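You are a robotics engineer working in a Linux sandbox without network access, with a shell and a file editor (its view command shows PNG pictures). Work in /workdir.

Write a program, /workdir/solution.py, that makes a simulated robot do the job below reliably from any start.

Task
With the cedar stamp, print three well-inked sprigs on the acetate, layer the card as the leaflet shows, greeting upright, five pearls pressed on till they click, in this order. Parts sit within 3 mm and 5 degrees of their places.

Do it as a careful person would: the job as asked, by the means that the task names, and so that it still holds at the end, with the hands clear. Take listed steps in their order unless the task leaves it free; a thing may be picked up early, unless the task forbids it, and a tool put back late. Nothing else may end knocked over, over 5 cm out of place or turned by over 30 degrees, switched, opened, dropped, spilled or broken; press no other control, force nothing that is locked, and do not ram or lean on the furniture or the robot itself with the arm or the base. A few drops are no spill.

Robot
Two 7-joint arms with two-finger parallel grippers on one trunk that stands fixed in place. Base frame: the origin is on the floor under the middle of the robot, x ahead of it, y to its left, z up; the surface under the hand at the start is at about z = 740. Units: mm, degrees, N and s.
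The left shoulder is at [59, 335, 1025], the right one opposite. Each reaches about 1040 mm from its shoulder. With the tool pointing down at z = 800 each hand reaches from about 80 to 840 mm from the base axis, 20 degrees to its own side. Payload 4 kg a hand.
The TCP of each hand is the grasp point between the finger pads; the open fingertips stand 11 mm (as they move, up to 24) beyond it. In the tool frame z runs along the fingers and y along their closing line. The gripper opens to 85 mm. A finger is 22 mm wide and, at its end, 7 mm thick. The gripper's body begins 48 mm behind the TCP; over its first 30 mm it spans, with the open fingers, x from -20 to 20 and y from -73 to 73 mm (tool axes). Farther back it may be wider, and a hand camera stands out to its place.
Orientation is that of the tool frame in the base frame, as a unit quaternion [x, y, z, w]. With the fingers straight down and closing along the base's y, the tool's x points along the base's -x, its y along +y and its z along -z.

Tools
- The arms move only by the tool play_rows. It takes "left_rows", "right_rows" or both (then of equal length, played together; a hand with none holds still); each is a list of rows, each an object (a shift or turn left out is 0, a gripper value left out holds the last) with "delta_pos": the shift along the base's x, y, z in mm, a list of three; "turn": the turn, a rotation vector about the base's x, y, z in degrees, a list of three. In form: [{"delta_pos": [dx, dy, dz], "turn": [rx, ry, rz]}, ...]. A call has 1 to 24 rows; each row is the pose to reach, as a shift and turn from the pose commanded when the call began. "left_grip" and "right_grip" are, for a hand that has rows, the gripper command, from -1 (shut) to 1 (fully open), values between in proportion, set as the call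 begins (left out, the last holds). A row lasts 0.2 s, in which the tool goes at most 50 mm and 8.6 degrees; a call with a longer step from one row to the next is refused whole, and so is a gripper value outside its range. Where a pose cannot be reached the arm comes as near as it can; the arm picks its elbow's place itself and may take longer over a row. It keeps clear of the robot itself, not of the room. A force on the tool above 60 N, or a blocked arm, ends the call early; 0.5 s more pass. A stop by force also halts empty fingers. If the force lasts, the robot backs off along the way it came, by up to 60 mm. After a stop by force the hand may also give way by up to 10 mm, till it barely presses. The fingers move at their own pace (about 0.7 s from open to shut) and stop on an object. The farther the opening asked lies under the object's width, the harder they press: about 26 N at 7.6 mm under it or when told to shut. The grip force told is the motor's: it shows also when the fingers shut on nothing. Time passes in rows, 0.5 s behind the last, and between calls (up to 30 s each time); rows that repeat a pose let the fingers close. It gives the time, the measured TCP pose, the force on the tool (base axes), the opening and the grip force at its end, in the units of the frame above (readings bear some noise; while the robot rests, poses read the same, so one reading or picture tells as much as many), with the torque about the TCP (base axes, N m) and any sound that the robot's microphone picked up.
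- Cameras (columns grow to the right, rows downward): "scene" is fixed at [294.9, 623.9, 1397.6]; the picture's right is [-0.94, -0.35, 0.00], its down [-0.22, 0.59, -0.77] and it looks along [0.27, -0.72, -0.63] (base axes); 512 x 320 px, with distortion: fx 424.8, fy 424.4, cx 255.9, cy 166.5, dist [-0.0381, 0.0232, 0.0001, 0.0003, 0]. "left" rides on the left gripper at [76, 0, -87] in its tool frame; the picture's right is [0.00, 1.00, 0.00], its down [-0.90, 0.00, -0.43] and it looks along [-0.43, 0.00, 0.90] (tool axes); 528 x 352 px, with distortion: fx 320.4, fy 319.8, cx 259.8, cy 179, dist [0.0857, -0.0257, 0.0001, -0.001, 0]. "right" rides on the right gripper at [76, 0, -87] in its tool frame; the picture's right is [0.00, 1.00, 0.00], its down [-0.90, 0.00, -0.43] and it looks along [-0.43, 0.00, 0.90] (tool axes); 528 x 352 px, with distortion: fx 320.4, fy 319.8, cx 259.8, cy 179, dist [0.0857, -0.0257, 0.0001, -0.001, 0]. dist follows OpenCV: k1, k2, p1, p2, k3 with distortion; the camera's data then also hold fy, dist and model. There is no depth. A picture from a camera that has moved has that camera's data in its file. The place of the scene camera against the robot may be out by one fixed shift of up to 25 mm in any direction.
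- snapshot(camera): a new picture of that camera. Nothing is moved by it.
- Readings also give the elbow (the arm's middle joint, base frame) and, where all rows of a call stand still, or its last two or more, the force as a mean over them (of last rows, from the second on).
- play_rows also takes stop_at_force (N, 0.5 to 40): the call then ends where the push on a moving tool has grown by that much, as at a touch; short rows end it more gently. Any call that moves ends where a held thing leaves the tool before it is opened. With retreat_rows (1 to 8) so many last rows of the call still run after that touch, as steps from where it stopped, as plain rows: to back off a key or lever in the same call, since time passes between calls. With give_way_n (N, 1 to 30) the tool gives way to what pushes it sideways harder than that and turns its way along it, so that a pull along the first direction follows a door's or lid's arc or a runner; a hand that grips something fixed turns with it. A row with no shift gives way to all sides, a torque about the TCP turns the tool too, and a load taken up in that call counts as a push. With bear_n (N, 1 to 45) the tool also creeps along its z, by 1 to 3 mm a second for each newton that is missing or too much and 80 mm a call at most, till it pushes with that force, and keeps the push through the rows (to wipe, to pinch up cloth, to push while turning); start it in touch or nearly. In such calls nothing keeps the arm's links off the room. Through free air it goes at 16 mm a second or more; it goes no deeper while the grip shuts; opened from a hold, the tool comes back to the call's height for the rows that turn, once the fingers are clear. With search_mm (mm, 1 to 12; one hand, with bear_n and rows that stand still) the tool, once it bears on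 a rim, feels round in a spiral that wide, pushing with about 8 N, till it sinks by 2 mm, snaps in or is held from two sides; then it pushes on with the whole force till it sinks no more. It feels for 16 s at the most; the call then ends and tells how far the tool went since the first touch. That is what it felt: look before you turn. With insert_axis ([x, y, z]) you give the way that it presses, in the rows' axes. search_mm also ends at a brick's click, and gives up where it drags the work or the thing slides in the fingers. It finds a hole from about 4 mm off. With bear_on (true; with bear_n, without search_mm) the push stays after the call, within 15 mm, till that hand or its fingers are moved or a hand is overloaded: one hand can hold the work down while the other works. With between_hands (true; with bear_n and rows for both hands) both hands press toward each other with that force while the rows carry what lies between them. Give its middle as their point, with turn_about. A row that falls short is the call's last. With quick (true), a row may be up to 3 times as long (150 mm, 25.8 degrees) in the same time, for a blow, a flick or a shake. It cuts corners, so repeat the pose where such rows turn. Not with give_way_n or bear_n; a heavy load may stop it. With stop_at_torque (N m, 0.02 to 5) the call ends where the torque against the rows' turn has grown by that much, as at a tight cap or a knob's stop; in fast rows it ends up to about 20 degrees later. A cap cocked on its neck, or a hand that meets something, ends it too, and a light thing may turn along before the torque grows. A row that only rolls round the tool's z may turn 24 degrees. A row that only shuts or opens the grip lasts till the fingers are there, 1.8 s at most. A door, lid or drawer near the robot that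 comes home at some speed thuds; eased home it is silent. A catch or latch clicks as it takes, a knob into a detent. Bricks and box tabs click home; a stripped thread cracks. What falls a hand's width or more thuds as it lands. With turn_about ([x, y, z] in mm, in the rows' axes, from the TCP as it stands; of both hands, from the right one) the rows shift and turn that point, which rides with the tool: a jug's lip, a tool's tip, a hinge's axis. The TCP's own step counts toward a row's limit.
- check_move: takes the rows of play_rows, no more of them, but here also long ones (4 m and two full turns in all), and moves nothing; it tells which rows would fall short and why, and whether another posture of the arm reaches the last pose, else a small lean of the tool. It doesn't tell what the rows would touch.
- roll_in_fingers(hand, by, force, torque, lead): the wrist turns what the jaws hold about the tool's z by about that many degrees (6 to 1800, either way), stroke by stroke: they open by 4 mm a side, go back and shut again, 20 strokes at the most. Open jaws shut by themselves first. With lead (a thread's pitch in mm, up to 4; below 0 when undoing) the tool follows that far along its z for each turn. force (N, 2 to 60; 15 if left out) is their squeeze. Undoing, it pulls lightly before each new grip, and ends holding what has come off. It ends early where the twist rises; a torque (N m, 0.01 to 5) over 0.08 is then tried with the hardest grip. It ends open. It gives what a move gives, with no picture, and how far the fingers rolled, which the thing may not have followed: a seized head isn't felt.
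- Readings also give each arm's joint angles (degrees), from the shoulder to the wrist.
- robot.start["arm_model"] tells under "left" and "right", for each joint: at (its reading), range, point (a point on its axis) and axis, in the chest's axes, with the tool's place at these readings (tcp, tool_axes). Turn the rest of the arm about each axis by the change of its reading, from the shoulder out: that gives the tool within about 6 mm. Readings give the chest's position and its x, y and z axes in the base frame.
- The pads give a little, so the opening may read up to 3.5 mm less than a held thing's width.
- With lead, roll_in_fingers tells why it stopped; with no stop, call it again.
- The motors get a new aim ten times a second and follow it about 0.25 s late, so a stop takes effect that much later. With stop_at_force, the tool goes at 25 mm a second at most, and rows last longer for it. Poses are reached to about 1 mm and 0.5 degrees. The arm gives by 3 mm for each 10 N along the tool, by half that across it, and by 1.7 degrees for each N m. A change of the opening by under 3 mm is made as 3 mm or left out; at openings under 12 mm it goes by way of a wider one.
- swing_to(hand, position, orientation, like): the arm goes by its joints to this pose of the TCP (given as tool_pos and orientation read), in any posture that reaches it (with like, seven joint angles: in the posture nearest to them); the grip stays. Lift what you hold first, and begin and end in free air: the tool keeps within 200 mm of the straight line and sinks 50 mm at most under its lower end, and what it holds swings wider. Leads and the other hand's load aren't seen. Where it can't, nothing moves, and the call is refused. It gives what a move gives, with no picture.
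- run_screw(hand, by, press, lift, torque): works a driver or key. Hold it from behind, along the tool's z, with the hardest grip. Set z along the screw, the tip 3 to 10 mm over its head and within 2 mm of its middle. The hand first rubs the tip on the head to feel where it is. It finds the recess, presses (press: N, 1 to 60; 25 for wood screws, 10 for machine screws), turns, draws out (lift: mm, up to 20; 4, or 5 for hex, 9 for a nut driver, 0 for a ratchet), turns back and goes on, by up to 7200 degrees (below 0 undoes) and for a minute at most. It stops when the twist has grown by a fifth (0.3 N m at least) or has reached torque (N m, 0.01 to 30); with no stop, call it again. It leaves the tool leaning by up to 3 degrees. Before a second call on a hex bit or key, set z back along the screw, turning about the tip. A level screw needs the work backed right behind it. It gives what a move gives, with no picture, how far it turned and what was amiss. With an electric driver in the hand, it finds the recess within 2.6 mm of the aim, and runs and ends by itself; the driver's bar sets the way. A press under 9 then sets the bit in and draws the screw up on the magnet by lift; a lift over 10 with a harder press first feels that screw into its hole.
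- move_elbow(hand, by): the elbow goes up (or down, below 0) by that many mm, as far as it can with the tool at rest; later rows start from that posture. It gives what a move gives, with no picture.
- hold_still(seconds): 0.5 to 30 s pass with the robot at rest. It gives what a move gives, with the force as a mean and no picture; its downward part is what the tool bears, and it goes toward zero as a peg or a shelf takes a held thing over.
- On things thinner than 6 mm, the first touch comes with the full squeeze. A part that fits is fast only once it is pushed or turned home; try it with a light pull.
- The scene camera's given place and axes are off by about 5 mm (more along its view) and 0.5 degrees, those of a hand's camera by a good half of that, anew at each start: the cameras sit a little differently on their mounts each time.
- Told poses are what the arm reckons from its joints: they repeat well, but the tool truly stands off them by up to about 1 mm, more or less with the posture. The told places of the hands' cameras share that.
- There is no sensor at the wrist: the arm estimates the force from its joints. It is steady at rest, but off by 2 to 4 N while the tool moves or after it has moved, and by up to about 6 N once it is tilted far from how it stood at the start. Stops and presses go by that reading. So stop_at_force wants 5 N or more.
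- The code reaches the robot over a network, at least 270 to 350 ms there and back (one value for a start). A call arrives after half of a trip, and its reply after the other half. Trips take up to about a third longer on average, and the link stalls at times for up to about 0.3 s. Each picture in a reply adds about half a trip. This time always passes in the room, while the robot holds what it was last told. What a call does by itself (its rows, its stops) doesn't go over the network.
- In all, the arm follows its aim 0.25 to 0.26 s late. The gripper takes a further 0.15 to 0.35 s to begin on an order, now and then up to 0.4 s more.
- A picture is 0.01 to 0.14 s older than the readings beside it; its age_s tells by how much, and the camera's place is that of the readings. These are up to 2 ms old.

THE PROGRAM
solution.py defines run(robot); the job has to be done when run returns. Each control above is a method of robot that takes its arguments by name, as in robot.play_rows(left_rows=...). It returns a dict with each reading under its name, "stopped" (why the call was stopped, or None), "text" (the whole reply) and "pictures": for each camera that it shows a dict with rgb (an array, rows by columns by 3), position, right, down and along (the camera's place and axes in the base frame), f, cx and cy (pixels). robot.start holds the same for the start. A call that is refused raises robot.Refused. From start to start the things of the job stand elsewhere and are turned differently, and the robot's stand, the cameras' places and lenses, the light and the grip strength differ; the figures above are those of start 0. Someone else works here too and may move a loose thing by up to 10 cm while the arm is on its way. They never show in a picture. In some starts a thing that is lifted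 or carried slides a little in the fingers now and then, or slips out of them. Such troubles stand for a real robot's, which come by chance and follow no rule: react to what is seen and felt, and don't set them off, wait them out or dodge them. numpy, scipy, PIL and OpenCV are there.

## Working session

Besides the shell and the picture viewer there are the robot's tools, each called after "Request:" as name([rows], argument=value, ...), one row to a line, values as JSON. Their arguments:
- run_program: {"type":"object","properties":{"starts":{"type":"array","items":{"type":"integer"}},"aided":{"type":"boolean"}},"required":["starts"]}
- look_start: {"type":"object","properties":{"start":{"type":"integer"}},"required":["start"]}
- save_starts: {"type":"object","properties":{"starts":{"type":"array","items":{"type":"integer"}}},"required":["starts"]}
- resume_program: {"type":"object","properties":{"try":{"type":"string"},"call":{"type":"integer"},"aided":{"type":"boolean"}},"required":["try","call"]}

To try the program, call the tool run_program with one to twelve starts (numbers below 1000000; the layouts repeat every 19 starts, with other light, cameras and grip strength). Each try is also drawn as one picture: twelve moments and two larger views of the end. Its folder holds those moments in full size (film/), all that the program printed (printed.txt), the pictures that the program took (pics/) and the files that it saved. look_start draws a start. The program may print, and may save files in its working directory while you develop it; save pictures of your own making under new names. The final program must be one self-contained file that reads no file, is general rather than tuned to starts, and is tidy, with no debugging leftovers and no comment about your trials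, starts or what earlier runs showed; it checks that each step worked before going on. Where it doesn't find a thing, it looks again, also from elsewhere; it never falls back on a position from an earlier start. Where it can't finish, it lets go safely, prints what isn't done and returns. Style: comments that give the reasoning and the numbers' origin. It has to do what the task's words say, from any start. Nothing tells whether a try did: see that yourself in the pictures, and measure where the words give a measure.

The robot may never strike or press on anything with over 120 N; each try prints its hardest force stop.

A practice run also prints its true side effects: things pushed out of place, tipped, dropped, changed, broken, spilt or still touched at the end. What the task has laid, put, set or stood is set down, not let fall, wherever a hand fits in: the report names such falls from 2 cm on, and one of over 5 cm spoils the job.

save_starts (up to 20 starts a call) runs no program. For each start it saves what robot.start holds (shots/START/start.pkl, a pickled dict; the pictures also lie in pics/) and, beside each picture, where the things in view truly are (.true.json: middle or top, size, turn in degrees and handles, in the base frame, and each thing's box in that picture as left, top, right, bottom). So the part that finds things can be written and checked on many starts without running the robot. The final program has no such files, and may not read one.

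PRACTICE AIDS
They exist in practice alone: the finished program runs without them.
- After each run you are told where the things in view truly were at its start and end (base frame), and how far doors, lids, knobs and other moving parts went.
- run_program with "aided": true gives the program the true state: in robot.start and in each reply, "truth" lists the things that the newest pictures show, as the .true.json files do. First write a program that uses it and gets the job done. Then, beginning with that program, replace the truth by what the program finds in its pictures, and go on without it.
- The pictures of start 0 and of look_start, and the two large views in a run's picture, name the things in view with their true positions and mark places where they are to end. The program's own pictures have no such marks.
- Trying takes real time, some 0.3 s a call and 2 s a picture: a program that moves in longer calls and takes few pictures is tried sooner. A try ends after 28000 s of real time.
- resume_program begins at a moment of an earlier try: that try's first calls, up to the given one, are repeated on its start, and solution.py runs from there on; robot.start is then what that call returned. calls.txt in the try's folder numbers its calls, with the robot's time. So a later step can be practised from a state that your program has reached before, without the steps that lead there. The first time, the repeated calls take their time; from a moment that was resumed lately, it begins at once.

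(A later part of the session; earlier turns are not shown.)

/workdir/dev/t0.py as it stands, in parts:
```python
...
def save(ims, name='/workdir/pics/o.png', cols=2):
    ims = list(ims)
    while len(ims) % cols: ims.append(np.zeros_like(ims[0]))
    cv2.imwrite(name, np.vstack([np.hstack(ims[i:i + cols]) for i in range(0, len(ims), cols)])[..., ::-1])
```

```bash
cd /workdir; cat src/a.py src/b.py src/c.py
```

```text
"""Window card: stamp three sprigs, stack the layers on the pegs, press five pearls on.

Everything is found with the hand cameras. A colour template gives a thing's rough
place, and its known outline, fitted to the picture's edges, gives its pose. The holes
leave under 1 mm of play round the pegs, so a held layer and the card are measured in
one picture, where most errors of camera and arm cancel.

Units are mm, degrees and N. A pose is a 4 x 4 matrix in the base frame. A thing's own
frame has its origin in the middle of its top face, x towards the card's upper edge,
y to the card's left and z up. A hand's frame is the tool's, turned so that z points up
as well: the fingers close along y, and the camera looks towards +x.
"""
import contextlib
import functools
import itertools
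from dataclasses import dataclass, replace

import cv2
import numpy as np
from scipy.ndimage import gaussian_filter1d, median_filter
from scipy.spatial import cKDTree
from scipy.spatial.transform import Rotation

inv = np.linalg.inv
norm = np.linalg.norm


class Trouble(Exception):
    """A step could not be done; the text says why."""


class Lost(Trouble):
    """A thing is nowhere to be seen."""


class Dropped(Trouble):
    """What the hand held is gone."""


# ---------------------------------------------------------------- poses

def pose(x=0.0, y=0.0, z=0.0, yaw=0.0, pitch=0.0, roll=0.0):
    matrix = np.eye(4)
    matrix[:3, :3] = Rotation.from_euler("ZYX", [yaw, pitch, roll], degrees=True).as_matrix()
    matrix[:3, 3] = x, y, z
    return matrix


def from_vector(vector):
    """The pose for a shift and a rotation vector."""
    matrix = np.eye(4)
    matrix[:3, :3] = cv2.Rodrigues(np.radians(np.asarray(vector[3:6], float)))[0]
    matrix[:3, 3] = vector[:3]
    return matrix


def to_vector(matrix):
    return np.r_[matrix[:3, 3], Rotation.from_matrix(matrix[:3, :3]).as_rotvec(degrees=True)]


def carry(frame, points):
    """Points given in a frame, in that frame's parent."""
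    return np.asarray(points, float) @ frame[:3, :3].T + frame[:3, 3]


def shifted(frame, x=0.0, y=0.0, z=0.0):
    """A pose moved along the base's axes."""
    return pose(x, y, z) @ frame


def wrap(angle):
    return (angle + 180) % 360 - 180


def yaw_of(frame):
    return np.degrees(np.arctan2(frame[1, 0], frame[0, 0]))


def tilt_of(frame):
    return np.degrees(np.arccos(np.clip(frame[2, 2], -1, 1)))


def levelled(frame, z=None):
    return pose(frame[0, 3], frame[1, 3], frame[2, 3] if z is None else z, yaw_of(frame))


def gap(first, second):
    """How far two poses are apart: (mm, degrees)."""
    vector = to_vector(inv(first) @ second)
    return norm(vector[:3]), norm(vector[3:])


def grid(half_x, half_y, step, z=0.0):
    """Points of a plane, as rows along x and columns along y, centred on the origin."""
    xs, ys = (np.arange(-int(half / step), int(half / step) + 1) * step for half in (half_x, half_y))
    x, y = np.meshgrid(xs, ys, indexing="ij")
    return np.dstack([x, y, np.full(x.shape, z)])


def corners(half_x, half_y, *heights):
    return list(itertools.product((-half_x, half_x), (-half_y, half_y), heights))


def in_box(points, x, y, half_x, half_y):
    return (abs(points[..., 0] - x) <= half_x) & (abs(points[..., 1] - y) <= half_y)


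def least_squares(misfit, prior, start, noise, rounds=4):
    """Gauss-Newton. Misfits well beyond the noise lose their weight; priors never do.

    The errors along an outline are far from independent, so however many samples there
    are, they count as 30.
    """
    def both(x):
        return np.r_[misfit(x) / noise, prior(x)]

    x = np.array(start, float)
    count = len(misfit(x))
    for _ in range(rounds):
        errors = both(x)
        slopes = np.array([both(x + 0.02 * axis) - errors for axis in np.eye(len(x))]).T / 0.02
        weights = np.ones(len(errors))
        weights[:count] = min(1, 30 / max(count, 1)) / (1 + (errors[:count] / 2) ** 2) ** 2
        weighted = slopes.T * weights
        x -= np.linalg.solve(weighted @ slopes, weighted @ errors)
    return x


# ---------------------------------------------------------------- pictures

def tip_length(opening):
    """How far the fingertips stand beyond the TCP; they swing back as they open."""
    return np.interp(opening, [0, 20, 30, 42.5, 60, 85.3], [23.9, 24, 23.5, 22.2, 18.7, 10.8])


class Camera:
    """A hand camera: how it really sits on its hand, and how it sees the board's wood."""

    def __init__(self, data, hand):
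        self.on_hand = inv(hand) @ self.told_pose(data)
        self.offset = np.zeros(3)  # from its told places to the arm's readings, in the base frame
        self.error = np.zeros(6)   # from its told pose to the true one
        self.wood = None
        self.notes = None  # the card's printed notes as this camera sees them

    @staticmethod
    def told_pose(data):
        frame = pose(*data["position"])
        axes = np.array([data["right"], data["down"], data["along"]]).T
        frame[:3, :3] = Rotation.from_matrix(axes).as_matrix()
        return frame

    def learn_offset(self, pictures):
        """Told places lie up to 2 mm off the arm's readings, and moves go by those. With the
        hand turned several ways, that offset can be told from the camera's place on the hand."""
        terms = np.vstack([np.hstack([picture.hand[:3, :3], -np.eye(3, 2)]) for picture in pictures])
        told = np.concatenate([picture.told[:3, 3] - picture.tcp for picture in pictures])
        self.on_hand[:3, 3], self.offset[:2] = np.split(np.linalg.lstsq(terms, told, rcond=None)[0], [3])

    def learn_wood(self, pictures):
        """The commonest warm colour is the board. Colours taken against it hold in any light."""
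        logs = np.concatenate([picture.logs[picture.clear > 0] for picture in pictures])
        warm = logs[(logs[:, 0] > logs[:, 1]) & (logs[:, 1] > logs[:, 2] + 0.05) & (logs[:, 1] > 4)]
        if len(warm) < 1000:
            raise Trouble("the board is not in view")
        hues = -np.diff(warm, axis=1)
        counts, *bins = np.histogram2d(*hues.T, bins=40, range=[[0, 0.8], [0, 0.8]])
        peak = np.unravel_index(cv2.GaussianBlur(counts, (0, 0), 1.5).argmax(), counts.shape)
        near = norm(hues - [edges[k] + 0.01 for edges, k in zip(bins, peak)], axis=1) < 0.06
        self.wood = np.median(warm[near], axis=0)


class Picture:
    """One picture, looked up by points in space. The hand's own fingers count as unseen."""

    def __init__(self, data, camera, tcp, opening):
        self.camera = camera
        self.told, self.tcp = camera.told_pose(data), tcp
        self.focal = np.array([data["f"], data.get("fy", data["f"])])
        self.centre = np.array([data["cx"], data["cy"]])
        self.lens = data.get("dist", np.zeros(5))
        self.rgb = cv2.GaussianBlur(data["rgb"].astype(np.float32), (0, 0), 0.6)
        self.logs = np.log(self.rgb + 4)
        self.clear = np.zeros(self.rgb.shape[:2], np.uint8)
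        self.clear[2:-2, 2:-2] = 1
        self.hide_fingers(opening)

    @property
    def hand(self):
        """The hand's pose. The camera's told pose is steadier than the arm's own reading."""
        return shifted(self.told, *self.camera.offset) @ inv(self.camera.on_hand)

    @property
    def eye(self):
        return self.hand @ self.camera.on_hand @ from_vector(self.camera.error)

    def project(self, points, eye=None):
        eye = self.eye if eye is None else eye
        x, y, depth = np.moveaxis((np.asarray(points, float) - eye[:3, 3]) @ eye[:3, :3], -1, 0)
        x, y = x / np.maximum(depth, 1), y / np.maximum(depth, 1)
        k1, k2, p1, p2, k3 = self.lens
        r = np.minimum(x * x + y * y, 2)  # the lens polynomial folds back outside the picture
        bulge = 1 + r * (k1 + r * (k2 + r * k3))
        return np.stack([x * bulge + 2 * p1 * x * y + p2 * (r + 2 * x * x),
                         y * bulge + 2 * p2 * x * y + p1 * (r + 2 * y * y)], -1) * self.focal + self.centre

    def hide(self, body):
        """Counts all that lies behind a convex body, given by its corners, as unseen."""
        cv2.fillConvexPoly(self.clear, cv2.convexHull(np.round(self.project(body)).astype(np.int32)), 0)

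    def hide_fingers(self, opening):
        inner, tip = opening / 2 - 0.5, tip_length(opening)
        # Cross-sections (half width, y from, y to, depth) of finger and link, with 1 mm to spare.
        finger = [(10, inner, inner + 9, tip + 1), (12, inner, inner + 9, tip - 3),
                  (9, inner, inner + 16, tip - 5), (12, inner, inner + 15, tip - 39)]
        link = [(13, inner + 3, inner + 24, tip - 41), (19, 8 + inner / 4, 52 + inner / 2, -52)]
        for side, sections in itertools.product((-1, 1), (finger, link)):
            self.hide(carry(self.hand, [(x, side * y, -depth) for half, *ys, depth in sections
                                        for x in (-half, half) for y in ys]))

    def at_height(self, frame, z):
        """A pose slid along its line of sight to another height."""
        ray = frame[:3, 3] - self.eye[:3, 3]
        return shifted(frame, *(ray * (z - frame[2, 3]) / ray[2]))

    def at(self, image, pixels):
        """An image of this picture's size, read at any array of pixel positions."""
        rows = np.clip(pixels, -50, 5000).astype(np.float32).reshape(pixels.shape[0], -1, 2)
        values = cv2.remap(image, rows, None, cv2.INTER_LINEAR)
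        return values.reshape(pixels.shape[:-1] + image.shape[2:])

    def colours(self, points):
        """(lightness, red over green, green over blue) as logarithms against the wood, and
        whether each point is in view."""
        return self.colours_at(self.project(points))

    def colours_at(self, pixels):
        logs = self.at(self.logs, pixels) - self.camera.wood
        return np.concatenate([logs.mean(-1, keepdims=True), -np.diff(logs)], -1), self.at(self.clear, pixels) > 0


# ---------------------------------------------------------------- the things

# Sizes were measured in calibrated pictures, heights by touch.
BOARD_THICK, RAIL_HIGH, CARD_THICK = 6, 9, 5
PEGS = [(x, y) for x in (-56, 56) for y in (56, -56)]
PEG_RADIUS, HOLE_RADIUS = 3.0, 3.75
SHOULDER, PIN_TOP = 23, 31  # above the card: there a peg narrows to a pin, and the pin ends
PEARL_RADIUS, PEARL_HIGH = 8, 16
# The sprig's pairs of twigs: root on the stem, reach to the side, rise towards the tip.
SPRIG_TWIGS = [(-10.2, 10.6, 7.1), (-5.7, 11.5, 9.0), (-0.9, 9.4, 9.6), (3.6, 6.4, 8.5), (7.3, 2.9, 7.1)]

# Colours as ranges of (lightness, red over green, green over blue) against the wood.
GOLD = (-2, 2), (-0.2, 0.4), (0.3, 3)
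RED = (-2, 1), (0.28, 3), (-1, 0.3)
GREEN = (-1.4, 0.2), (-1.5, -0.3), (-0.06, 0.6)
WHITE = (-0.15, 2), (-0.22, 0.0), (-0.5, -0.07)
PAPER = (-0.5, 0.4), (-0.16, -0.035), (-0.01, 0.18)
DARK = (-4, -0.6), (-0.7, 0.1), (-0.6, 0.6)
UP = np.array([0.0, 0.0, 1.0])


def likeness(colours, ranges):
    """1 inside the ranges, 0 outside, with a soft border."""
    low, high = np.array(ranges).T
    return np.clip(0.5 + np.minimum(colours - low, high - colours) / [0.2, 0.05, 0.06], 0, 1).prod(-1)


# An outline is an array of samples, each (point, direction out of the material, tangent).

def box_outline(half_x, half_y, outward=1):
    samples = []
    for normal, far, half in (((1, 0, 0), half_x, half_y), ((0, 1, 0), half_y, half_x),
                              ((-1, 0, 0), half_x, half_y), ((0, -1, 0), half_y, half_x)):
        normal, tangent = np.array(normal), np.cross(UP, normal)
        for along in np.linspace(2 - half, half - 2, int(min(half, 20 + half / 4))):
            samples.append((far * normal + along * tangent, outward * normal, tangent))
    return np.array(samples, float)


def arc_outline(centre, radius, first, second, span, count, outward=1):
    """A circle's arc in the plane of two unit vectors, up to span degrees each side of the first."""
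    angles = np.radians(np.linspace(-span, span, count))[:, None]
    radial = np.cos(angles) * first + np.sin(angles) * second
    tangent = np.cos(angles) * second - np.sin(angles) * first
    return np.stack([centre + radius * radial, outward * radial, tangent], 1)


def post_outline(foot, radius, height, eye):
    """Both flanks and the foot of an upright cylinder, as an eye sees them."""
    toward = (eye - foot) * [1, 1, 0] + 1e-6
    toward /= norm(toward)
    side = np.cross(UP, toward)
    left, right = ([(foot + sign * radius * side + z * UP, sign * side, UP)
                    for z in np.linspace(1, height - 1, 8)] for sign in (1, -1))
    arc = arc_outline(foot, radius, toward if eye[2] > foot[2] else -toward, side, 80, 14)
    arc[:, 1] -= UP
    return np.concatenate([right[::-1], arc, left])


@dataclass(frozen=True)
class Slab:
    """A flat thing with a rectangular top."""
    name: str
    half_x: float
    half_y: float
    thick: float
    colour: tuple
    period: int           # the turn after which it looks the same
    holes: tuple = ()
    window: float = 0     # half the width of a frame's opening
    squash: float = 0     # how much narrower it gets in the fingers
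    marks: tuple = ()     # patches (x, y, half x, half y, colour channel, least step from the plain face)

    @property
    def rim_colour(self):
        return self.colour

    @property
    def width(self):
        """What the fingers span: the narrow way across, or one rim of a frame."""
        return self.half_x - self.window if self.window else 2 * min(self.half_x, self.half_y)

    def face(self, points, margin=0.0):
        inside = in_box(points, 0, 0, self.half_x + margin, self.half_y + margin)
        return inside & ~in_box(points, 0, 0, self.window - margin, self.window - margin) if self.window else inside

    def outline(self, eye):
        pieces = [box_outline(self.half_x, self.half_y)]
        if self.window:
            pieces.append(box_outline(self.window, self.window, -1))
        pieces += [arc_outline((x, y, 0), HOLE_RADIUS, *np.eye(3)[:2], 171, 20, -1) for x, y in self.holes]
        return np.concatenate(pieces)


class Card(Slab):
    """The card back. Its paper hardly differs from the wood, so its pegs are its outline."""

    rim_colour = GOLD

    def outline(self, eye):
        # Blur lifts a dark peg's foot: by parallax the paper lies 0.3 mm under it.
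        return np.concatenate([post_outline(np.array([x, y, 0.3]), PEG_RADIUS, SHOULDER - 2, eye)
                               for x, y in PEGS])


class Pearl(Slab):
    """A cylinder under a half sphere. Its flanks mirror the board and look a little thin."""

    def face(self, points, margin=0.0):
        return norm(points[..., :2], axis=-1) <= PEARL_RADIUS + margin

    def outline(self, eye):
        middle = -PEARL_RADIUS * UP
        ray = (middle - eye) / norm(middle - eye)
        crown = UP - ray[2] * ray + 1e-6
        crown /= norm(crown)
        return np.concatenate([post_outline(-PEARL_HIGH * UP, PEARL_RADIUS - 0.2, PEARL_HIGH - PEARL_RADIUS, eye),
< truncated lines 359-458 >
...  # share of the features in view that lie where the pose says
    seen: float   # share of the features that is in view


def fit_outline(pictures, shape, guess, spread, reaches=(5, 3, 1.5, 1), pivot=np.eye(4)):
    """The pose near a guess at which a shape's outline lies on the pictures' edges.

    spread is how far the guess may be out, along and about the axes of a pivot on the thing.
    Blur makes a bright thing look a little too wide, and so too near; that width is a seventh
    unknown (pixels).
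    """
    before, after = guess @ pivot, inv(pivot)

    def frame(x):
        return before @ from_vector(x) @ after

    def misfit(x):
        return np.concatenate([edge_misfit(p, frame(x), found) for p, found in zip(pictures, edges)]) + x[6]

    x = np.zeros(7)
    for reach in reaches:
        edges = [find_edges(picture, frame(x), shape, reach) for picture in pictures]
        seen = sum(found[3] for found in edges)
        if not seen:
            return Fit(guess, 0.0, 0.0)
        x = least_squares(misfit, lambda x: x / [*spread, 0.3], x, 0.5 * reach)
    match = (abs(misfit(x)) < 0.9 * reaches[-1]).sum() / seen
    return Fit(frame(x), match, seen / len(pictures) / len(shape.outline(UP)))


def calibrate(pictures, fits, height):
    """Finds a camera's mounting error from fits of the pegs seen from several sides.

    Returns the card's fit, with the match of the worst view. The card's height is given,
    as the views cannot tell it from the camera's.
    """
    camera, card = pictures[0].camera, levelled(fits[0].frame, height)
    edges = [find_edges(picture, fit.frame, CARD, 1) for picture, fit in zip(pictures, fits)]
    spread = [4, 4, 4, 0.6, 0.6, 0.6, 9, 9, 9]  # twice the mounts' told scatter; the card is free

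    def misfits(x):
        frame = card @ pose(x[6], x[7], 0, x[8])
        mount = camera.on_hand @ from_vector(x[:6])
        return [edge_misfit(picture, frame, found, picture.hand @ mount) for picture, found in zip(pictures, edges)]

    camera.learn_offset(pictures)
    x = np.r_[camera.error, 0, 0, 0]
    for noise in (20, 3, 0.5):
        x = least_squares(lambda x: np.concatenate(misfits(x)), lambda x: x / spread, x, noise)
    camera.error = x[:6]
    match = min((abs(errors) < 1.5).sum() / max(found[3], 1) for errors, found in zip(misfits(x), edges))
    return Fit(card @ pose(x[6], x[7], 0, x[8]), match, 1.0)


# ---------------------------------------------------------------- searching

def sprig(points, width):
    """The sprig, tip towards +x, drawn with lines of that width: 1 on a line, 0 off it."""
    t = np.linspace(0, 1, 60)[:, None]
    lines = [np.hstack([30.9 * t - 15.9, 0 * t])]
    lines += [np.hstack([root + rise * t ** 1.5, reach * t]) for root, reach, rise in SPRIG_TWIGS]
    folded = np.stack([points[..., 0], abs(points[..., 1])], -1)
    return np.exp(-0.5 * (cKDTree(np.vstack(lines)).query(folded)[0] / width) ** 2).astype(np.float32)


def detail(image, seen, fine, coarse):
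    """What is left of an image between two blurs (pixels): lines without light and shade."""
    seen = seen.astype(np.float32)
    fine, coarse = (cv2.GaussianBlur(image * seen, (0, 0), s) / (cv2.GaussianBlur(seen, (0, 0), s) + 1e-3)
                    for s in (fine, coarse))
    return (fine - coarse) * seen


class Pattern:
    """A drawing on a thing's top. Small patches of it are found in a picture one by one,
    so that it may be partly hidden."""

    STEP = 0.35  # about a pixel of a close picture

    def __init__(self, points, image, patch):
        self.points, self.image, self.half = points, image, int(patch / 2 / self.STEP)
        inner = np.zeros(image.shape, np.uint8)
        inner[self.half:-self.half, self.half:-self.half] = 1
        spots = cv2.goodFeaturesToTrack(image, 150, 0.03, self.half * 0.7, mask=inner, blockSize=self.half)
        self.spots = [] if spots is None else spots[:, 0, ::-1].astype(int)

    @classmethod
    def learn(cls, pictures, frames, half_x, half_y, patch):
        points = grid(half_x, half_y, cls.STEP)
        views = [cls.lines(picture, carry(frame, points)) for picture, frame in zip(pictures, frames)]
        return cls(points, np.mean([lines for lines, _ in views], 0), patch)

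    @staticmethod
    def lines(picture, points):
        colours, seen = picture.colours(points)
        return detail(colours[..., 0], seen, 0.7, 6), seen

    def find_patches(self, picture, frame, reach):
        """The drawing's points, the pixels where they were found, and how many were in view."""
        slack = int(reach / self.STEP) + 1
        half_x, half_y = self.points[-1, -1, :2] + (slack + 0.5) * self.STEP
        view, seen = self.lines(picture, carry(frame, grid(half_x, half_y, self.STEP)))
        points, moves, count = [], [], 0
        for i, j in self.spots:
            top, left, size = i - self.half, j - self.half, 2 * self.half + 1
            area = np.s_[top:top + size + 2 * slack, left:left + size + 2 * slack]
            if seen[area].mean() < 0.9:
                continue
            count += 1
            scores = cv2.matchTemplate(view[area], self.image[top:top + size, left:left + size], cv2.TM_CCOEFF_NORMED)
            a, b = np.unravel_index(scores.argmax(), scores.shape)
            if scores[a, b] > 0.55 and 0 < a < 2 * slack and 0 < b < 2 * slack:
                points.append(self.points[i, j])
                peak = a + crest(*scores[a - 1:a + 2, b]), b + crest(*scores[a, b - 1:b + 2])
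                moves.append((peak[0] - slack, peak[1] - slack, 0))
        points, moves = np.reshape(points, (-1, 3)), np.reshape(moves, (-1, 3))
        return points, picture.project(carry(frame, points + moves * self.STEP)), count

    def fit(self, pictures, guess, spread, reaches=(3, 1.2)):
        def misfit(x):
            return np.concatenate([(picture.project(carry(guess @ from_vector(x), points)) - hits).ravel()
                                   for picture, (points, hits, _) in zip(pictures, found)])

        x = np.zeros(6)
        for reach in reaches:
            found = [self.find_patches(picture, guess @ from_vector(x), reach) for picture in pictures]
            if sum(len(points) for points, _, _ in found) < 5:
                return Fit(guess, 0.0, 0.0)
            for noise in (reach, 0.3):
                x = least_squares(misfit, lambda x: x / spread, x, noise)
        good = (norm(misfit(x).reshape(-1, 2), axis=1) < 1).sum()
        in_view = sum(count for _, _, count in found)
        return Fit(guess @ from_vector(x), good / in_view, good / len(pictures) / len(self.spots))


@functools.cache
def drawn_sprig():
    points = grid(18, 15, Pattern.STEP)
    return Pattern(points, detail(-sprig(points, 0.6), np.ones(points.shape[:2]), 0.7, 6), 11)


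@functools.cache
def templates(shape):
    """(grid step, [(yaw, template)]) for a shape at every turn that looks different."""
    if shape is STAMP:
        points = grid(14, 14, 1)  # within the top at any turn
        drawings = [(yaw, -sprig(carry(pose(yaw=-yaw), points), 0.9)) for yaw in range(0, 360, 6)]
        return 1, [(yaw, detail(drawn, np.ones_like(drawn), 0.3, 2.5)) for yaw, drawn in drawings]
    step = 1 if shape is PEARL else 2
    radius = np.hypot(shape.half_x, shape.half_y) + 10
    turned = []
    for yaw in range(0, min(shape.period, 180), 3):
        points = carry(pose(yaw=-yaw), grid(radius, radius, step))
        face, ring = shape.face(points), shape.face(points, 9) & ~shape.face(points, 4)
        turned.append((yaw, (face / face.sum() - ring / ring.sum()).astype(np.float32)))
    return step, turned


def candidates(picture, shape, height, count):
    """Rough poses at a height, best first, anywhere in a picture.

    A place scores where the shape's face has its colour and the ring round it has not.
    The stamp is as pale as the board, so it is told by the sprig drawn on its top.
    """
    step, turned = templates(shape)
    margin = len(turned[0][1]) // 2
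    span = 1.2 * (picture.eye[2, 3] - height) + margin * step  # as far as the lens sees from up there
    points = grid(span, span, step) + (*picture.hand[:2, 3], height)
    colours, seen = picture.colours(points)
    if not seen.any():
        return []
    box = tuple(slice(max(ks.min() - margin, 0), ks.max() + margin + 1) for ks in np.nonzero(seen))
    points, colours, seen = points[box], colours[box], seen[box]
    if min(seen.shape) <= 2 * margin:
        return []
    if shape is STAMP:  # hard edges are clipped, and noise keeps blank places from matching by chance
        evidence = detail(colours[..., 0], seen, 0.6, 2.5).clip(-0.1, 0.1)
        evidence = evidence + np.random.default_rng(0).normal(0, 0.01, seen.shape)
        method = cv2.TM_CCOEFF_NORMED
    else:
        evidence, method = np.where(seen, likeness(colours, shape.colour), 0.2), cv2.TM_CCORR
    scores = np.array([cv2.matchTemplate(evidence.astype(np.float32), t, method) for _, t in turned])
    best, yaws, found = scores.max(0), scores.argmax(0), []
    while len(found) < count and best.max() > 0.3:
        i, j = np.unravel_index(best.argmax(), best.shape)
        found.append(pose(*points[i + margin, j + margin], turned[yaws[i, j]][0]))
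        cv2.circle(best, (int(j), int(i)), int(max(min(shape.half_x, 25) + 6, shape.half_y / 2) / step), 0, -1)
    return found


def marks_shown(picture, shape, frame):
    """Whether a band bears its own decoration, the right way round, or none if it is to be blank."""
    def patch(x, y, half_x, half_y):
        colours, seen = picture.colours(carry(frame @ pose(x, y), grid(half_x, half_y, 0.5)))
        return colours[seen] if seen.mean() > 0.5 else np.full((1, 3), np.nan)

    if shape is BLANK:
        return patch(0, 0, 6, 40)[:, 1].std() < 0.02
    for x, y, half_x, half_y, channel, least in shape.marks:
        plain = np.median(np.vstack([patch(side, y, 0.5, half_y + 4) for side in (-9, 9)]), 0)
        if not (patch(x, y, half_x, half_y).mean(0) - plain)[channel] / least >= 1:
            return False
    return True


def shows_print(picture, frame):
    """Whether there is a whole sprig on the film. Wet ink may shine, so its lightness tells
    nothing, but each quarter of a print is at least 0.025 cooler in hue than the wood beside it."""
    points = grid(19, 16, 0.5)
    colours, seen = picture.colours(carry(frame, points))
    warmth = colours[..., 1] + colours[..., 2]
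    on, off = sprig(points, 1) > 0.5, sprig(points, 2) < 0.3
    quarters = [seen & in_box(points, x, y, 10, 10) for x in (-10, 10) for y in (-10, 10)]
    return all((on & part).any() and warmth[on & part].mean() < np.median(warmth[off & part]) - 0.012
               for part in quarters)


def colour_share(picture, shape, points):
    colours, shown = picture.colours(points)
    return likeness(colours[shown], shape.colour).sum() / max(shown.sum(), 1)


def refine(pictures, shape, guess, seen=0.6, fallen=False):
    """The fit of a resting thing near a guess, or None if the pictures do not bear it out."""
    picture, least = pictures[-1], 0.72
    if shape is STAMP:
        spread = [4, 4, 5, 8, 8, 6] if fallen else [4, 4, 0.3, 0.2, 0.2, 6]
        fit = drawn_sprig().fit(pictures, guess, spread, (2.2, 1.2))
        return fit if fit.seen > 0.45 else None
    if shape is PEARL and tilt_of(guess) > 60:
        # It may as well be wedged at any angle, so little more is asked than a red lump of its size.
        fit = fit_outline(pictures, shape, guess, [5, 5, 3, 0.1, 0.1, 20], (4, 2.5, 1.5, 1), inv(ON_ITS_SIDE))
        least = 0.3
        if colour_share(picture, shape, carry(fit.frame @ inv(ON_ITS_SIDE), grid(4, 5, 1, -PEARL_RADIUS))) < 0.6:
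            return None
    elif shape is PEARL:  # too small to show its height; a fold of red cloth can match three quarters of it
        fit = fit_outline(pictures, shape, guess, [5, 5, 0.3, 0.1, 0.1, 0.1], (4, 2.5, 1.5, 1))
        least = least if fallen else 0.85
    elif shape is PAD:  # black on black: its edges do not show its height
        fit, least = fit_outline(pictures, shape, guess, [8, 8, 0.5, 0.3, 0.3, 5], (5, 3, 2)), 0.6
        fit.match *= colour_share(picture, shape, carry(fit.frame, grid(shape.half_x - 3, shape.half_y - 3, 3)))
    else:
        fit = fit_outline(pictures, shape, guess, [8, 8, 10, 8, 8, 5] if fallen else [8, 8, 6, 3, 3, 5])
    return fit if fit.match > least and fit.seen > seen and marks_shown(picture, shape, fit.frame) else None


def guesses(picture, shape, rough, floor, fallen):
    """Yields the poses in which a thing may lie at a place in a picture, the likeliest first."""
    if shape is PEARL:  # the place is that of its middle
        upright = shifted(picture.at_height(rough, floor + PEARL_RADIUS), z=PEARL_RADIUS)
        yield upright
        for yaw in range(0, 360, 30) if fallen else ():
            yield upright @ pose(yaw=yaw) @ pose(2) @ ON_ITS_SIDE
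        return
    if shape is CARD:  # its pegs are so thin that a guess must be good to 3 mm
        for x, y in itertools.product((0, -4, 4), repeat=2):
            yield shifted(picture.at_height(rough, floor + shape.thick), x, y)
        return
    ways = [pose()]  # their z lifts the guess along the line of sight
    if fallen:  # on top of something, or on an edge of it
        leans = (0, 0), (0, 14), (0, -14), (14, 0), (-14, 0)
        ways = [pose(0, 0, lift, 0, *lean) for lean in leans for lift in (0, 12, 24)]
        if shape.holes and not shape.window:  # a band propped against pegs, whose rough place is less sure
            ways += [pose(side * x, y, 12, 0, side * 45) for y in (0, -6, 6) for x in (0, 3) for side in (1, -1)]
    top = floor + shape.thick + (RAIL_HIGH / 2 if shape.holes else 0)
    for way, turn in itertools.product(ways, (0, 180) if shape.period == 360 and shape.holes else (0,)):
        yield picture.at_height(rough, top + way[2, 3]) @ pose(yaw=turn) @ shifted(way, z=-way[2, 3])


def recognise(picture, thing, floor, seen=0.6):
    """Yields the fits of a thing in a picture, best first.

    floor(point) is the height of what lies under a point. Of the turns that look alike,
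    a fit has the one nearest to the last pose's.
    """
    shape = thing.shape
    height = floor(thing.frame[:3, 3]) + (PEARL_RADIUS if shape is PEARL else shape.thick + 3)
    for rough in candidates(picture, shape, height, 12 if shape is PEARL else 6):
        fits = []
        for guess in guesses(picture, shape, rough, floor(rough[:3, 3]), thing.fallen):
            fits += filter(None, [refine([picture], shape, guess, seen, thing.fallen)])
            if fits and fits[-1].match > 0.95 and shape is not PEARL:
                break
        if fits:
            fit = max(fits, key=lambda fit: fit.match)
            if tilt_of(fit.frame) < 60:
                turns = round(wrap(yaw_of(thing.footing) - yaw_of(fit.frame)) / shape.period)
                fit.frame = fit.frame @ pose(yaw=turns * shape.period)
            yield fit
```

```bash
cd /workdir; sed -n '/^class Pearl/,/^def fit_outline/p' src/c.py
```

```text
class Pearl(Slab):
    """A cylinder under a half sphere. Its flanks mirror the board and look a little thin."""

    def face(self, points, margin=0.0):
        return norm(points[..., :2], axis=-1) <= PEARL_RADIUS + margin

    def outline(self, eye):
        middle = -PEARL_RADIUS * UP
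        ray = (middle - eye) / norm(middle - eye)
        crown = UP - ray[2] * ray + 1e-6
        crown /= norm(crown)
        return np.concatenate([post_outline(-PEARL_HIGH * UP, PEARL_RADIUS - 0.2, PEARL_HIGH - PEARL_RADIUS, eye),
                               arc_outline(middle, PEARL_RADIUS, crown, np.cross(ray, crown), 85, 18)])


def holes_at(x):
    return (x, 56), (x, -56)


CARD = Card("card back", 67.5, 67.5, CARD_THICK, PAPER, 90)
GREEN_BAND = Slab("green band", 15, 67.5, 5, GREEN, 360, holes_at(3.5))
RED_BAND = Slab("red band", 21, 67.5, 5, RED, 360, holes_at(-9.5))
WINDOW = Slab("acetate window", 67.5, 67.5, 9, WHITE, 90, tuple(PEGS), 47.25)
GOLD_FRAME = Slab("gold frame", 67.5, 67.5, 4, GOLD, 90, tuple(PEGS), 47.25)
HOLLY = Slab("holly band", 11.5, 67.5, 4, WHITE, 180, holes_at(0), squash=0.7,
             marks=((0, 25, 3, 8, 1, -0.15), (0, -25, 3, 8, 1, -0.15)))  # two green leaves
GREETING = Slab("greeting band", 11.5, 67.5, 4, WHITE, 360, holes_at(0),
                marks=((-1, 47, 2, 1, 0, -0.2), (-2, 0, 4, 37, 1, 0.04)))  # dark tree on the left, red words
BLANK = Slab("blank band", 11.5, 67.5, 4, WHITE, 180, holes_at(0))  # either of these two, face down
STAMP = Slab("stamp", 20, 18, 23.7, (), 360)
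PAD = Slab("ink pad", 34, 48, 5, DARK, 180)  # the tin, which is its outline; the felt stands on that
PEARL = Pearl("pearl", PEARL_RADIUS, PEARL_RADIUS, PEARL_HIGH, RED, 1)
# A toppled pearl, dome towards -x, in a level frame on top of the middle of its flank.
FLANK_MIDDLE = 3  # from the middle of its length
ON_ITS_SIDE = pose(-FLANK_MIDDLE, 0, -PEARL_RADIUS, pitch=-90) @ pose(z=PEARL_RADIUS)


@dataclass(eq=False)
class Thing:
    shape: Slab
    frame: np.ndarray     # where it was last seen
    known: bool = False
    fallen: bool = False  # it may lean, or lie on top of something
    home: np.ndarray = None  # where it was first taken from

    @property
    def toppled(self):
        return tilt_of(self.frame) > 60

    @property
    def footing(self):
        """Its pose, but for a toppled pearl the level frame on its flank."""
        return self.frame @ inv(ON_ITS_SIDE) if self.toppled else self.frame


# ---------------------------------------------------------------- fitting

def crest(before, at, after):
    """Where a parabola through three samples peaks, from the middle one."""
    return np.clip((after - before) / (2 * (2 * at - before - after) + 1e-9), -0.5, 0.5)


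def find_edges(picture, frame, shape, reach):
    """Where the picture has edges within reach mm of a shape's outline.

    Returns the outline's points, their edge pixels, the edges' normals, and how many
    samples were in view. Of several edges, the one with the thing's own colour just
    inside it wins, which tells a top face's rim from its side's foot and its shadow.
    """
    eye = carry(inv(frame), picture.eye[:3, 3])
    outline = shape.outline(eye)
    if shape.holes:  # the upper side of a leaning layer is lit like its top, so the far rim is what shows
        lit = (outline[:, 1] @ frame[2, :3] > 0.35) & (((eye - outline[:, 0]) * outline[:, 1]).sum(1) > 0)
        outline[lit, 0, 2] -= shape.thick
    points, outward, tangent = carry(frame, outline[:, 0]), *np.moveaxis(outline[:, 1:] @ frame[:3, :3].T, 1, 0)
    pixels, inner = picture.project(points), picture.project(points - 2 * outward)
    normals = (picture.project(points + 0.1 * tangent) - pixels)[:, ::-1] * [1, -1]
    normals *= (np.sign((normals * (pixels - inner)).sum(1)) / (norm(normals, axis=1) + 1e-9))[:, None]
    width = max(2.0, reach * picture.focal[0] / norm(frame[:3, 3] - picture.eye[:3, 3]))
    steps = np.arange(-int(2 * width) - 6, int(2 * width) + 7) / 2
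    tracks = pixels[:, None] + steps[:, None] * normals[:, None]
    clear = picture.at(picture.clear, tracks) > 0
    seen = clear[:, abs(steps) <= 2].all(1)
    if seen.sum() < 10:
        return outline[:0, 0], pixels[:0], normals[:0], 0
    tracks, clear, normals = tracks[seen], clear[seen], normals[seen]
    behind = np.roll(picture.colours_at(tracks)[0], 5, axis=1)
    if reach > 2 and shape.rim_colour:
        alike = likeness(behind, shape.rim_colour)
    else:  # with the outline nearly in place, the thing's colour can be read on the spot
        own = median_filter(picture.colours_at(inner[seen])[0], (11, 1), mode="nearest")
        alike = np.exp(-0.5 * (((behind - own[:, None]) / [0.35, 0.15, 0.15]) ** 2).sum(2))
    rgb = picture.at(picture.rgb, tracks)
    slope = norm(gaussian_filter1d(rgb, 1.2, 1, order=1), axis=2) / (rgb.mean((1, 2))[:, None] + 30)
    peak = (slope >= np.roll(slope, 1, 1)) & (slope > np.roll(slope, -1, 1)) & (slope > 0.012)  # over the grain
    score = peak * clear * (abs(steps) <= width) * np.sqrt(slope) * np.exp(-0.5 * (steps / width) ** 2) * (0.03 + alike)
    rows, best = np.arange(len(score)), score.argmax(1).clip(1, len(steps) - 2)
    between = crest(*(slope[rows, best + k] for k in (-1, 0, 1))) / 2
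    found = score[rows, best] > 0
    hits = tracks[rows, best] + between[:, None] * normals
    return outline[seen, 0][found], hits[found], normals[found], int(seen.sum())


def edge_misfit(picture, frame, edges, eye=None):
    points, hits, normals, _ = edges
    return ((picture.project(carry(frame, points), eye) - hits) * normals).sum(1)


@dataclass
class Fit:
    frame: np.ndarray
    match: float  # share of the features in view that lie where the pose says
    seen: float   # share of the features that is in view


def fit_outline(pictures, shape, guess, spread, reaches=(5, 3, 1.5, 1), pivot=np.eye(4)):
```

```bash
cd /workdir; sed -n 1,330p src/e.py
```

```text
# ---------------------------------------------------------------- the job

# From the leaflet, bottom layer first: x on the card, and the height of the underside.
LAYERS = [(GREEN_BAND, 52.5, 0), (RED_BAND, -46.5, 0), (WINDOW, 0, 5), (GOLD_FRAME, 0, 14),
          (HOLLY, 56, 18), (GREETING, -56, 18)]
PINS = PEGS[:2] + [(56, 0)] + PEGS[2:]  # the third is the holly's own
# The leaflet draws the sprigs at (25, +-26), turned by 127 degrees, and at (-9, 0). There the
# stamp's block would land on the window's rim. Set square to it and moved by under 3 mm, the
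# block clears it by 3.7 mm, and the prints are as far apart as drawn.
SPRIGS = [(25, 23.5, -90), (-11, 0, 0), (25, -23.5, 90)]
FILM, FELT = 1, 10                      # the film's top over the window's underside; the felt's over the tin
BOARD = 0, 0, 175, 310                  # a box round the card's middle: x, y, half x, half y
# Such boxes and their heights for what is fixed on the board: the wall along its far edge,
# the pairs of rails that the layers lie on, and the blocks of the card's nest.
FIXTURES = [(172, 0, 5, 310, 24)]
FIXTURES += [(x, y + side * 35, half, 3, RAIL_HIGH) for side in (-1, 1)
             for x, y, half in ((122, 0, 14), (-125, 0, 14), (118, -200, 18), (40, -200, 23), (-80, -200, 70))]
FIXTURES += [(a * x, b * y, half_x, half_y, CARD_THICK) for a in (-1, 1) for b in (-1, 1)
             for x, y, half_x, half_y in ((72, 40, 4, 10), (40, 72, 10, 4))]
FINGER = (0, 7), (6, 12), (20, 15), (34, 15)  # a finger's thickness at heights over its tip
HOVER = 55                              # from this far over a grip the camera sees the whole thing
OVER_PARTS, OVER_PEGS = 26, 52          # carrying heights over the board; they allow for a slide of 6 mm
BLOCKED = 30                            # a plan's cost for a finger that has no room; more than all else
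MEETING = pose(470, 0, 1000, pitch=40)  # for a hand-over: there neither wrist is near its stop
LAYER_SQUEEZE = 15                      # N; the holly band begins to buckle at about 24
# Where else to try when a hole misses its peg: rings round the aim, finer than the play.
RETRIES = [(0, 0)] * 2 + [(radius * np.cos(angle), radius * np.sin(angle))
                          for radius, count in ((0.7, 4), (1.4, 8)) for angle in np.arange(count) * 2 * np.pi / count]
# A pearl finds its pin from 1 mm off, so these tries lie on a honeycomb of 1.2 mm. It is seen
# aslant, so most of its error lies along the hand's x, which is tried first.
PEARL_RETRIES = sorted(((1.2 * i + 0.6 * (j % 2), 1.05 * j) for i in range(-3, 4) for j in range(-2, 3)),
                       key=lambda aside: np.hypot(aside[0], 1.6 * aside[1]))[:25]


@dataclass
class Plan:
    cost: float
    arm: Arm = None
    grip: np.ndarray = None   # the hand's pose in the thing's frame
    span: float = None        # the thing's width between the fingers
    opening: float = None     # of the fingers on their way down
    goals: list = None        # the poses that the thing is to be taken to


def grips_on(shape, toppled, makeshift):
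    """Yields (x, y, yaw, width, cost) for the ways to take a shape from above. A makeshift
    grip, far off the middle, will do for moving a layer but not for threading it."""
    if shape is PEARL:  # a toppled one by its flanks, or by its ends if it has rolled up against something
        step = 15 if not toppled else 90 if makeshift else 180
        for aside, yaw in itertools.product((0, -4, 4, -6, 6) if makeshift else (0,), range(0, 360, step)):
            x, y, _ = carry(pose(yaw=yaw), (aside, 0, 0))  # the pads are wider than it, which tells beside a wall
            by_ends = toppled and yaw % 180 > 0
            yield x - FLANK_MIDDLE * by_ends, y, yaw, shape.width, abs(aside) / 2 + by_ends
    elif shape is STAMP:
        for yaw in (0, 180):
            yield 0, 0, yaw, 2 * shape.half_y, 0
            yield 0, 0, yaw + 90, 2 * shape.half_x, 1
    else:  # across a band, or across one of a frame's four rims; at the middle it hangs level
        middle = (shape.half_x + shape.window) / 2 if shape.window else 0
        alongs = (0, -9, 9, -20, 20, -32, 32, -50, 50, -62, 62)[:3 if not makeshift else 7 if shape.window else None]
        for rim, along, yaw in itertools.product(range(4 if shape.window else 1), alongs, (-90, 90)):
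            x, y, _ = carry(pose(yaw=90 * rim), (middle, along, 0))
            yield x, y, yaw + 90 * rim, shape.width, (along / 16) ** 2 + rim % 2 / 2


@functools.cache
def leaning_grips(shape, tilt, makeshift):
    """All hand poses on a shape that lies at a tilt, with their spans and costs.

    The far row is out of reach with the fingers straight down, so the hand may lean. A lean
    about the closing line keeps the pads flat on the thing. A roll is a makeshift, for a layer
    that leans on something: the pads then hold it by two opposite edges.
    """
    toppled, rough = tilt > 60, makeshift and shape.holes
    # The tips over the underside: clear of the window's rim when printing, of the top bands
    # under a pearl, and of the film. Other layers are covered over their whole edge.
    lift = 0.5 if toppled else {STAMP: 12, PEARL: 2, WINDOW: 2.3}.get(shape, -0.5)
    rolls = range(-tilt, tilt + 1, 5) if rough else (0,)
    leans = range(-40, 41, 8) if rough else range(-24, 25, 4)
    grips, spans, costs = [], [], []
    for (x, y, yaw, width, cost), lean, roll in itertools.product(grips_on(shape, toppled, makeshift), leans, rolls):
        sine, cosine = abs(np.sin(np.radians(roll))), np.cos(np.radians(roll))
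        span, depth = width * cosine + shape.thick * sine, (width * sine + shape.thick * cosine) / 2 - lift
        if lift > 0 or rough:  # it is the tips' lowest corner that is to be there
            depth -= 9 * abs(np.sin(np.radians(lean)))
        grip = pose(x, y, -shape.thick / 2, yaw, 0, roll) @ pose(z=-depth, pitch=lean) @ pose(z=tip_length(span))
        grips.append(inv(ON_ITS_SIDE) @ grip if toppled else grip)
        spans.append(span)
        costs.append(cost + abs(lean) / 12 + (min(abs(lean), 28) / 14) ** 2 + np.sqrt(abs(roll)))
    return np.array(grips), np.array(spans), np.array(costs)


@functools.cache
def pushing_poses():
    """Hand poses, and their costs, that put the shut fingers' leading corner 1.2 mm over the
    origin, to push along x. The hand leans forwards only, so that this corner is the lowest."""
    ways = list(itertools.product((0, -4, 4, -8, 8), range(0, 25, 4), (0, 180)))
    return (np.array([pose(0, y, 1.2, 0, lean) @ pose(-9, 0, tip_length(0), yaw) for y, lean, yaw in ways]),
            np.array([abs(y) / 4 + lean / 8 for y, lean, _ in ways]))


def finger_points(hands, openings):
    """For each hand pose, points through both fingers; too close for a peg to pass between."""
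    x, side, out, up = np.array([(x, side, share * thick, height) for x in np.linspace(-10, 10, 5) for side in (-1, 1)
                                 for share in (0, 0.5, 1) for height, thick in FINGER]).T
    openings = np.reshape(openings, (-1, 1))
    points = np.stack(np.broadcast_arrays(x, side * (openings / 2 + out), up - tip_length(openings)), -1)
    return points @ hands[:, :3, :3].transpose(0, 2, 1) + hands[:, None, :3, 3]


def any_turn(frame, after=np.eye(4)):
    """Choices of goals for a pearl, whose turn does not matter."""
    return [[frame @ pose(yaw=yaw) @ after] for yaw in range(0, 360, 15)]


class Job:
    def __init__(self, robot):
        self.arms, self.refused = [Arm(robot, "left"), Arm(robot, "right")], robot.Refused
        self.card = Thing(CARD, pose(620, 0, 740 + BOARD_THICK + CARD_THICK))  # only where to look first
        self.board = shifted(self.card.frame, z=-CARD_THICK)  # its top, under the card's nest
        self.things = [self.card]
        self.strength = None  # the hardest squeeze, known from the first grip on the stamp
        self.snags = []       # where fingertips have come down on something
        self.label = None     # the picture on the held stamp
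        self.first_hold = None
        self.to_do = ["the sprigs"] + [f"the {shape.name}" for shape, *_ in LAYERS] + ["the pearls"]

    def run(self):
        self.get_bearings()
        self.print_sprigs()
        self.done()
        seats = {}
        for shape, x, level in LAYERS:
            seats[shape] = self.lay(shape, x, level)
            self.done()
        self.set_pearls(seats[HOLLY])
        self.done()

    def done(self):
        print("done:", self.to_do.pop(0))

    # ---- looking

    def over_board(self, height):
        return self.board[2, 3] + height

    def floor(self, points, others=()):
        """The height, under points, of the table, the board and these things on them."""
        heights = self.over_board(np.where(in_box(carry(inv(self.board), points), *BOARD), 0, -BOARD_THICK))
        for other in others:
            local, top = carry(inv(levelled(other.footing)), points), other.footing[2, 3]
            if other.shape is WINDOW:
                heights = np.maximum(heights, (top - WINDOW.thick + FILM) * in_box(local, 0, 0, 50, 50))
            heights = np.maximum(heights, (top + FELT * (other.shape is PAD)) * other.shape.face(local))
        return heights

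    def others(self, thing):
        return [other for other in self.things if other.known and other is not thing]

    def spare_place(self, thing):
        """Where to lay a thing down for a better grip. Once the window is on the card, the board
        is flat and free where that lay; before, there is only the thing's own place, if any."""
        window = self.thing(WINDOW)
        if f"the {WINDOW.name}" in self.to_do:
            return thing.home
        return levelled(window.home, self.floor(window.home[:3, 3]) + thing.shape.thick)

    def thing(self, shape):
        return next(thing for thing in self.things if thing.shape is shape)

    def pearls(self):
        return [thing for thing in self.things if thing.shape is PEARL]

    def take_over(self, arm):
        """One arm works at a time; the other waits at its side."""
        for other in self.arms:
            if other is not arm:
                other.park()

    def view_from(self, arm, station):
        self.take_over(arm)
        arm.travel(station, self.over_board(100), 85)
        return arm.look()

    def get_bearings(self):
        for arm in self.arms:
            arm.unfold()
        views = []
        for arm in self.arms:  # two pictures of each half of the table
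            pair = [self.view_from(arm, pose(620, arm.side * 200, 980, arm.side * 90)),
                    self.view_from(arm, pose(640, arm.side * 150, 980, 180, 10))]
            arm.camera.learn_wood(pair)
            views += pair
        if not any(self.spot(self.card, picture) for picture in views[::-1]):
            self.search(self.card)
        for arm in self.arms[::-1]:
            self.calibrate_on_card(arm)
        for shape in [STAMP, PAD] + [layer[0] for layer in LAYERS] + [PEARL] * len(PINS):
            thing = Thing(shape, self.board)
            self.things.append(thing)
            if not any(self.spot(thing, picture) for picture in views):
                with contextlib.suppress(Trouble):  # it may come into view once others are gone
                    self.search(thing)

    def calibrate_on_card(self, arm):
        """The cameras sit several mm off their told places. Four views of the pegs give that
        error, a touch gives the card's height, and the pictures give its printed notes."""
        for height in (100, 115):
            pictures, fits = [], []
            self.board = levelled(self.card.frame, self.over_board(0))
            for yaw in (270, 180, 90, 30):
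                picture = self.view_from(arm, self.board @ pose(z=CARD_THICK + height, yaw=arm.side * yaw) @ pose(8))
                for fit in itertools.islice(recognise(picture, self.card, self.floor), 1):
                    pictures.append(picture)
                    fits.append(fit)
            if len(fits) < 3:
                self.search(self.card)
                continue
            over = levelled(fits[-1].frame) @ pose(z=tip_length(0), yaw=arm.side * 90)
            arm.move(shifted(over, z=45), opening=0)
            arm.move(shifted(over, z=18))  # along its view a camera may be out by 10 mm and more
            if arm.lower(shifted(over, z=-26)):
                raise Trouble("the card is not where it was seen")
            top = arm.pose[2, 3] - tip_length(0)
            arm.rise(70, 25)
            card = calibrate(pictures, fits, top)
            if card.match > 0.75:
                self.card.frame, self.board = card.frame, shifted(card.frame, z=-CARD_THICK)
                frames = [fit_outline([picture], CARD, card.frame, [1, 1, 1, 0.1, 0.1, 1], (2, 1.5, 1)).frame
                          for picture in pictures]
                arm.camera.notes = Pattern.learn(pictures, frames, 58, 62, 11)
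                return
        raise Trouble(f"the {arm.name} camera cannot make out the card's pegs")

    def spot(self, thing, picture, seen=0.6):
        """Updates a thing's pose from a picture; False if the picture does not show it."""
        unmoved = thing.known and not thing.toppled and refine([picture], thing.shape, thing.frame, seen, thing.fallen)
        floor = functools.partial(self.floor, others=self.others(thing) if thing.fallen else ())
        fits = [unmoved] if unmoved else recognise(picture, thing, floor, seen)
        fits = (fit for fit in fits if self.may_be(thing, picture, fit))
        if thing.shape is PEARL:  # they are all alike
            fits = sorted(fits, key=lambda fit: gap(fit.frame, thing.frame)[0])
        for fit in fits:
            thing.frame, thing.known = fit.frame, True
            if thing.fallen and thing.shape.holes:  # one picture tells its distance poorly, but the floor limits that
                feet = carry(fit.frame, corners(thing.shape.half_x, thing.shape.half_y, -thing.shape.thick))
                thing.frame = picture.at_height(fit.frame, fit.frame[2, 3] + max(0, *(self.floor(feet) - feet[:, 2])))
            return True
        return False

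    def may_be(self, thing, picture, fit):
        """It must not be another of its kind, nor drawn on the leaflet, which stands from 40 mm
        behind the board. A blank band, or a poor likeness of a pearl, counts only near where one fell."""
        middle = pose(z=-thing.shape.thick / 2)  # those of two pearls that touch are 16 mm apart
        others = [other.frame @ middle for other in self.others(thing) if other.shape is thing.shape]
        vague = thing.shape is BLANK or thing.shape is PEARL and fit.match < 0.72
        return (all(gap(picture.at_height(fit.frame @ middle, other[2, 3]), other)[0] > 12 for other in others)
                and (thing is self.card or (inv(self.board) @ fit.frame)[0, 3] < BOARD[2] + 40)
                and not (vague and gap(fit.frame, thing.frame)[0] > 150))

    def look_closer(self, thing, pictures):
        """One picture leaves a thing's height unsure by 4 mm; two from different heights tell it."""
        if thing.shape.holes:
            fit = fit_outline(pictures, thing.shape, thing.frame, [4, 4, 5, 4, 4, 2], (3, 1.5, 1, 1))
            fit = fit if fit.match > 0.65 else None
        else:
            fit = refine(pictures if thing.fallen else pictures[-1:], thing.shape, thing.frame, 0.2, thing.fallen)
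        thing.known = bool(fit)
        if fit:
            thing.frame = levelled(fit.frame) if tilt_of(fit.frame) < 1.5 else fit.frame
        return thing.known

    def search(self, thing):
        """Looks along the table, first near where a thing was last, then from the other side."""
        thing.known = False
        x, middle, z = self.board[:3, 3] + (0, 0, 180)
        for turn in (90, 270):
            for y in sorted(middle + np.arange(-440, 441, 110), key=lambda y: abs(y - thing.frame[1, 3])):
                arm = self.arms[int(y < 0)]
                station = pose(x, y, z, arm.side * turn)
                if np.isfinite(arm.strain(station)) and self.spot(thing, self.view_from(arm, station)):
                    return
        raise Lost(f"the {thing.shape.name} is nowhere to be seen")

    def view_of(self, thing):
        """A close picture from right over a thing, which is measured in it."""
        for _ in range(3):
            stations = [(arm, shifted(pose(yaw=arm.side * yaw), *thing.frame[:3, 3] + 75 * UP))
                        for arm in self.arms for yaw in (90, 180)]
            arm, station = min(stations, key=lambda choice: choice[0].posture(choice[1])[0])
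            expected, picture = thing.frame, self.view_from(arm, station)
            if not self.spot(thing, picture, 0.45):
                self.search(thing)
            elif gap(expected, thing.frame)[0] < 15:
                return picture
        raise Trouble(f"the {thing.shape.name} cannot be seen from close by")

    def track_card(self, picture):
        """The card has 1 mm of play in its nest, so its notes are read anew before each step.
        If they show further off, the board has been nudged, and all on it has gone along."""
        expected, fits = levelled(self.card.frame), []
        for x, y, _ in sorted(grid(28, 28, 4).reshape(-1, 3), key=norm):
            fits.append(picture.camera.notes.fit([picture], shifted(expected, x, y), [2, 2, 1, 0.1, 0.1, 1]))
            if fits[-1].match > 0.25:  # one stave matches only a fifth of the next
                break
        fit = max(fits, key=lambda fit: fit.seen)
        if fit.seen <= 0.06:
            return False
        if gap(expected, fit.frame)[0] > 4:
            nudge = levelled(fit.frame, expected[2, 3]) @ inv(expected)
            self.board = nudge @ self.board
            for thing in self.things:
                thing.frame = nudge @ thing.frame
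        self.card.frame = fit.frame
        return True

    def measure_hold(self, arm, picture):
        """Updates the held thing's pose in the hand; False if it cannot be made out."""
        shape, fits = arm.held.shape, []
        # The pads leave it free to slide along x and z and to turn about y.
        middle = pose(z=3 - tip_length(arm.opening))
        for x, z, pitch in itertools.product((0, -6, 6), (0, -5), (0, -7, 7, -15, 15)):
            guess = picture.hand @ middle @ pose(x, 0, z, 0, pitch) @ inv(middle) @ arm.hold
            if shape is STAMP:
                fit = self.label.fit([picture], guess, [3, 1, 3, 1, 3, 2])
            elif shape is PEARL:
                fit = fit_outline([picture], shape, guess, [2, 2, 0.7, 0.3, 0.3, 0.1], (3, 1.5, 1))
            else:  # one picture tells its height worse than the two before the grip did
```

```bash
cd /workdir; python -c "
from PIL import Image
import glob
fs=sorted(glob.glob('runs/070_start157/pics/*_right.png'))[1:]
W=Image.new('RGB',(528*3,352*4))
for k,f in enumerate(fs): W.paste(Image.open(f).convert('RGB'),(528*(k%3),352*(k//3)))
W.save('pics/o.png'); print(fs)"
```

```text
['runs/070_start157/pics/012_right.png', 'runs/070_start157/pics/015_right.png', 'runs/070_start157/pics/017_right.png', 'runs/070_start157/pics/020_right.png', 'runs/070_start157/pics/022_right.png', 'runs/070_start157/pics/025_right.png', 'runs/070_start157/pics/034_right.png', 'runs/070_start157/pics/037_right.png', 'runs/070_start157/pics/039_right.png', 'runs/070_start157/pics/042_right.png']
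```

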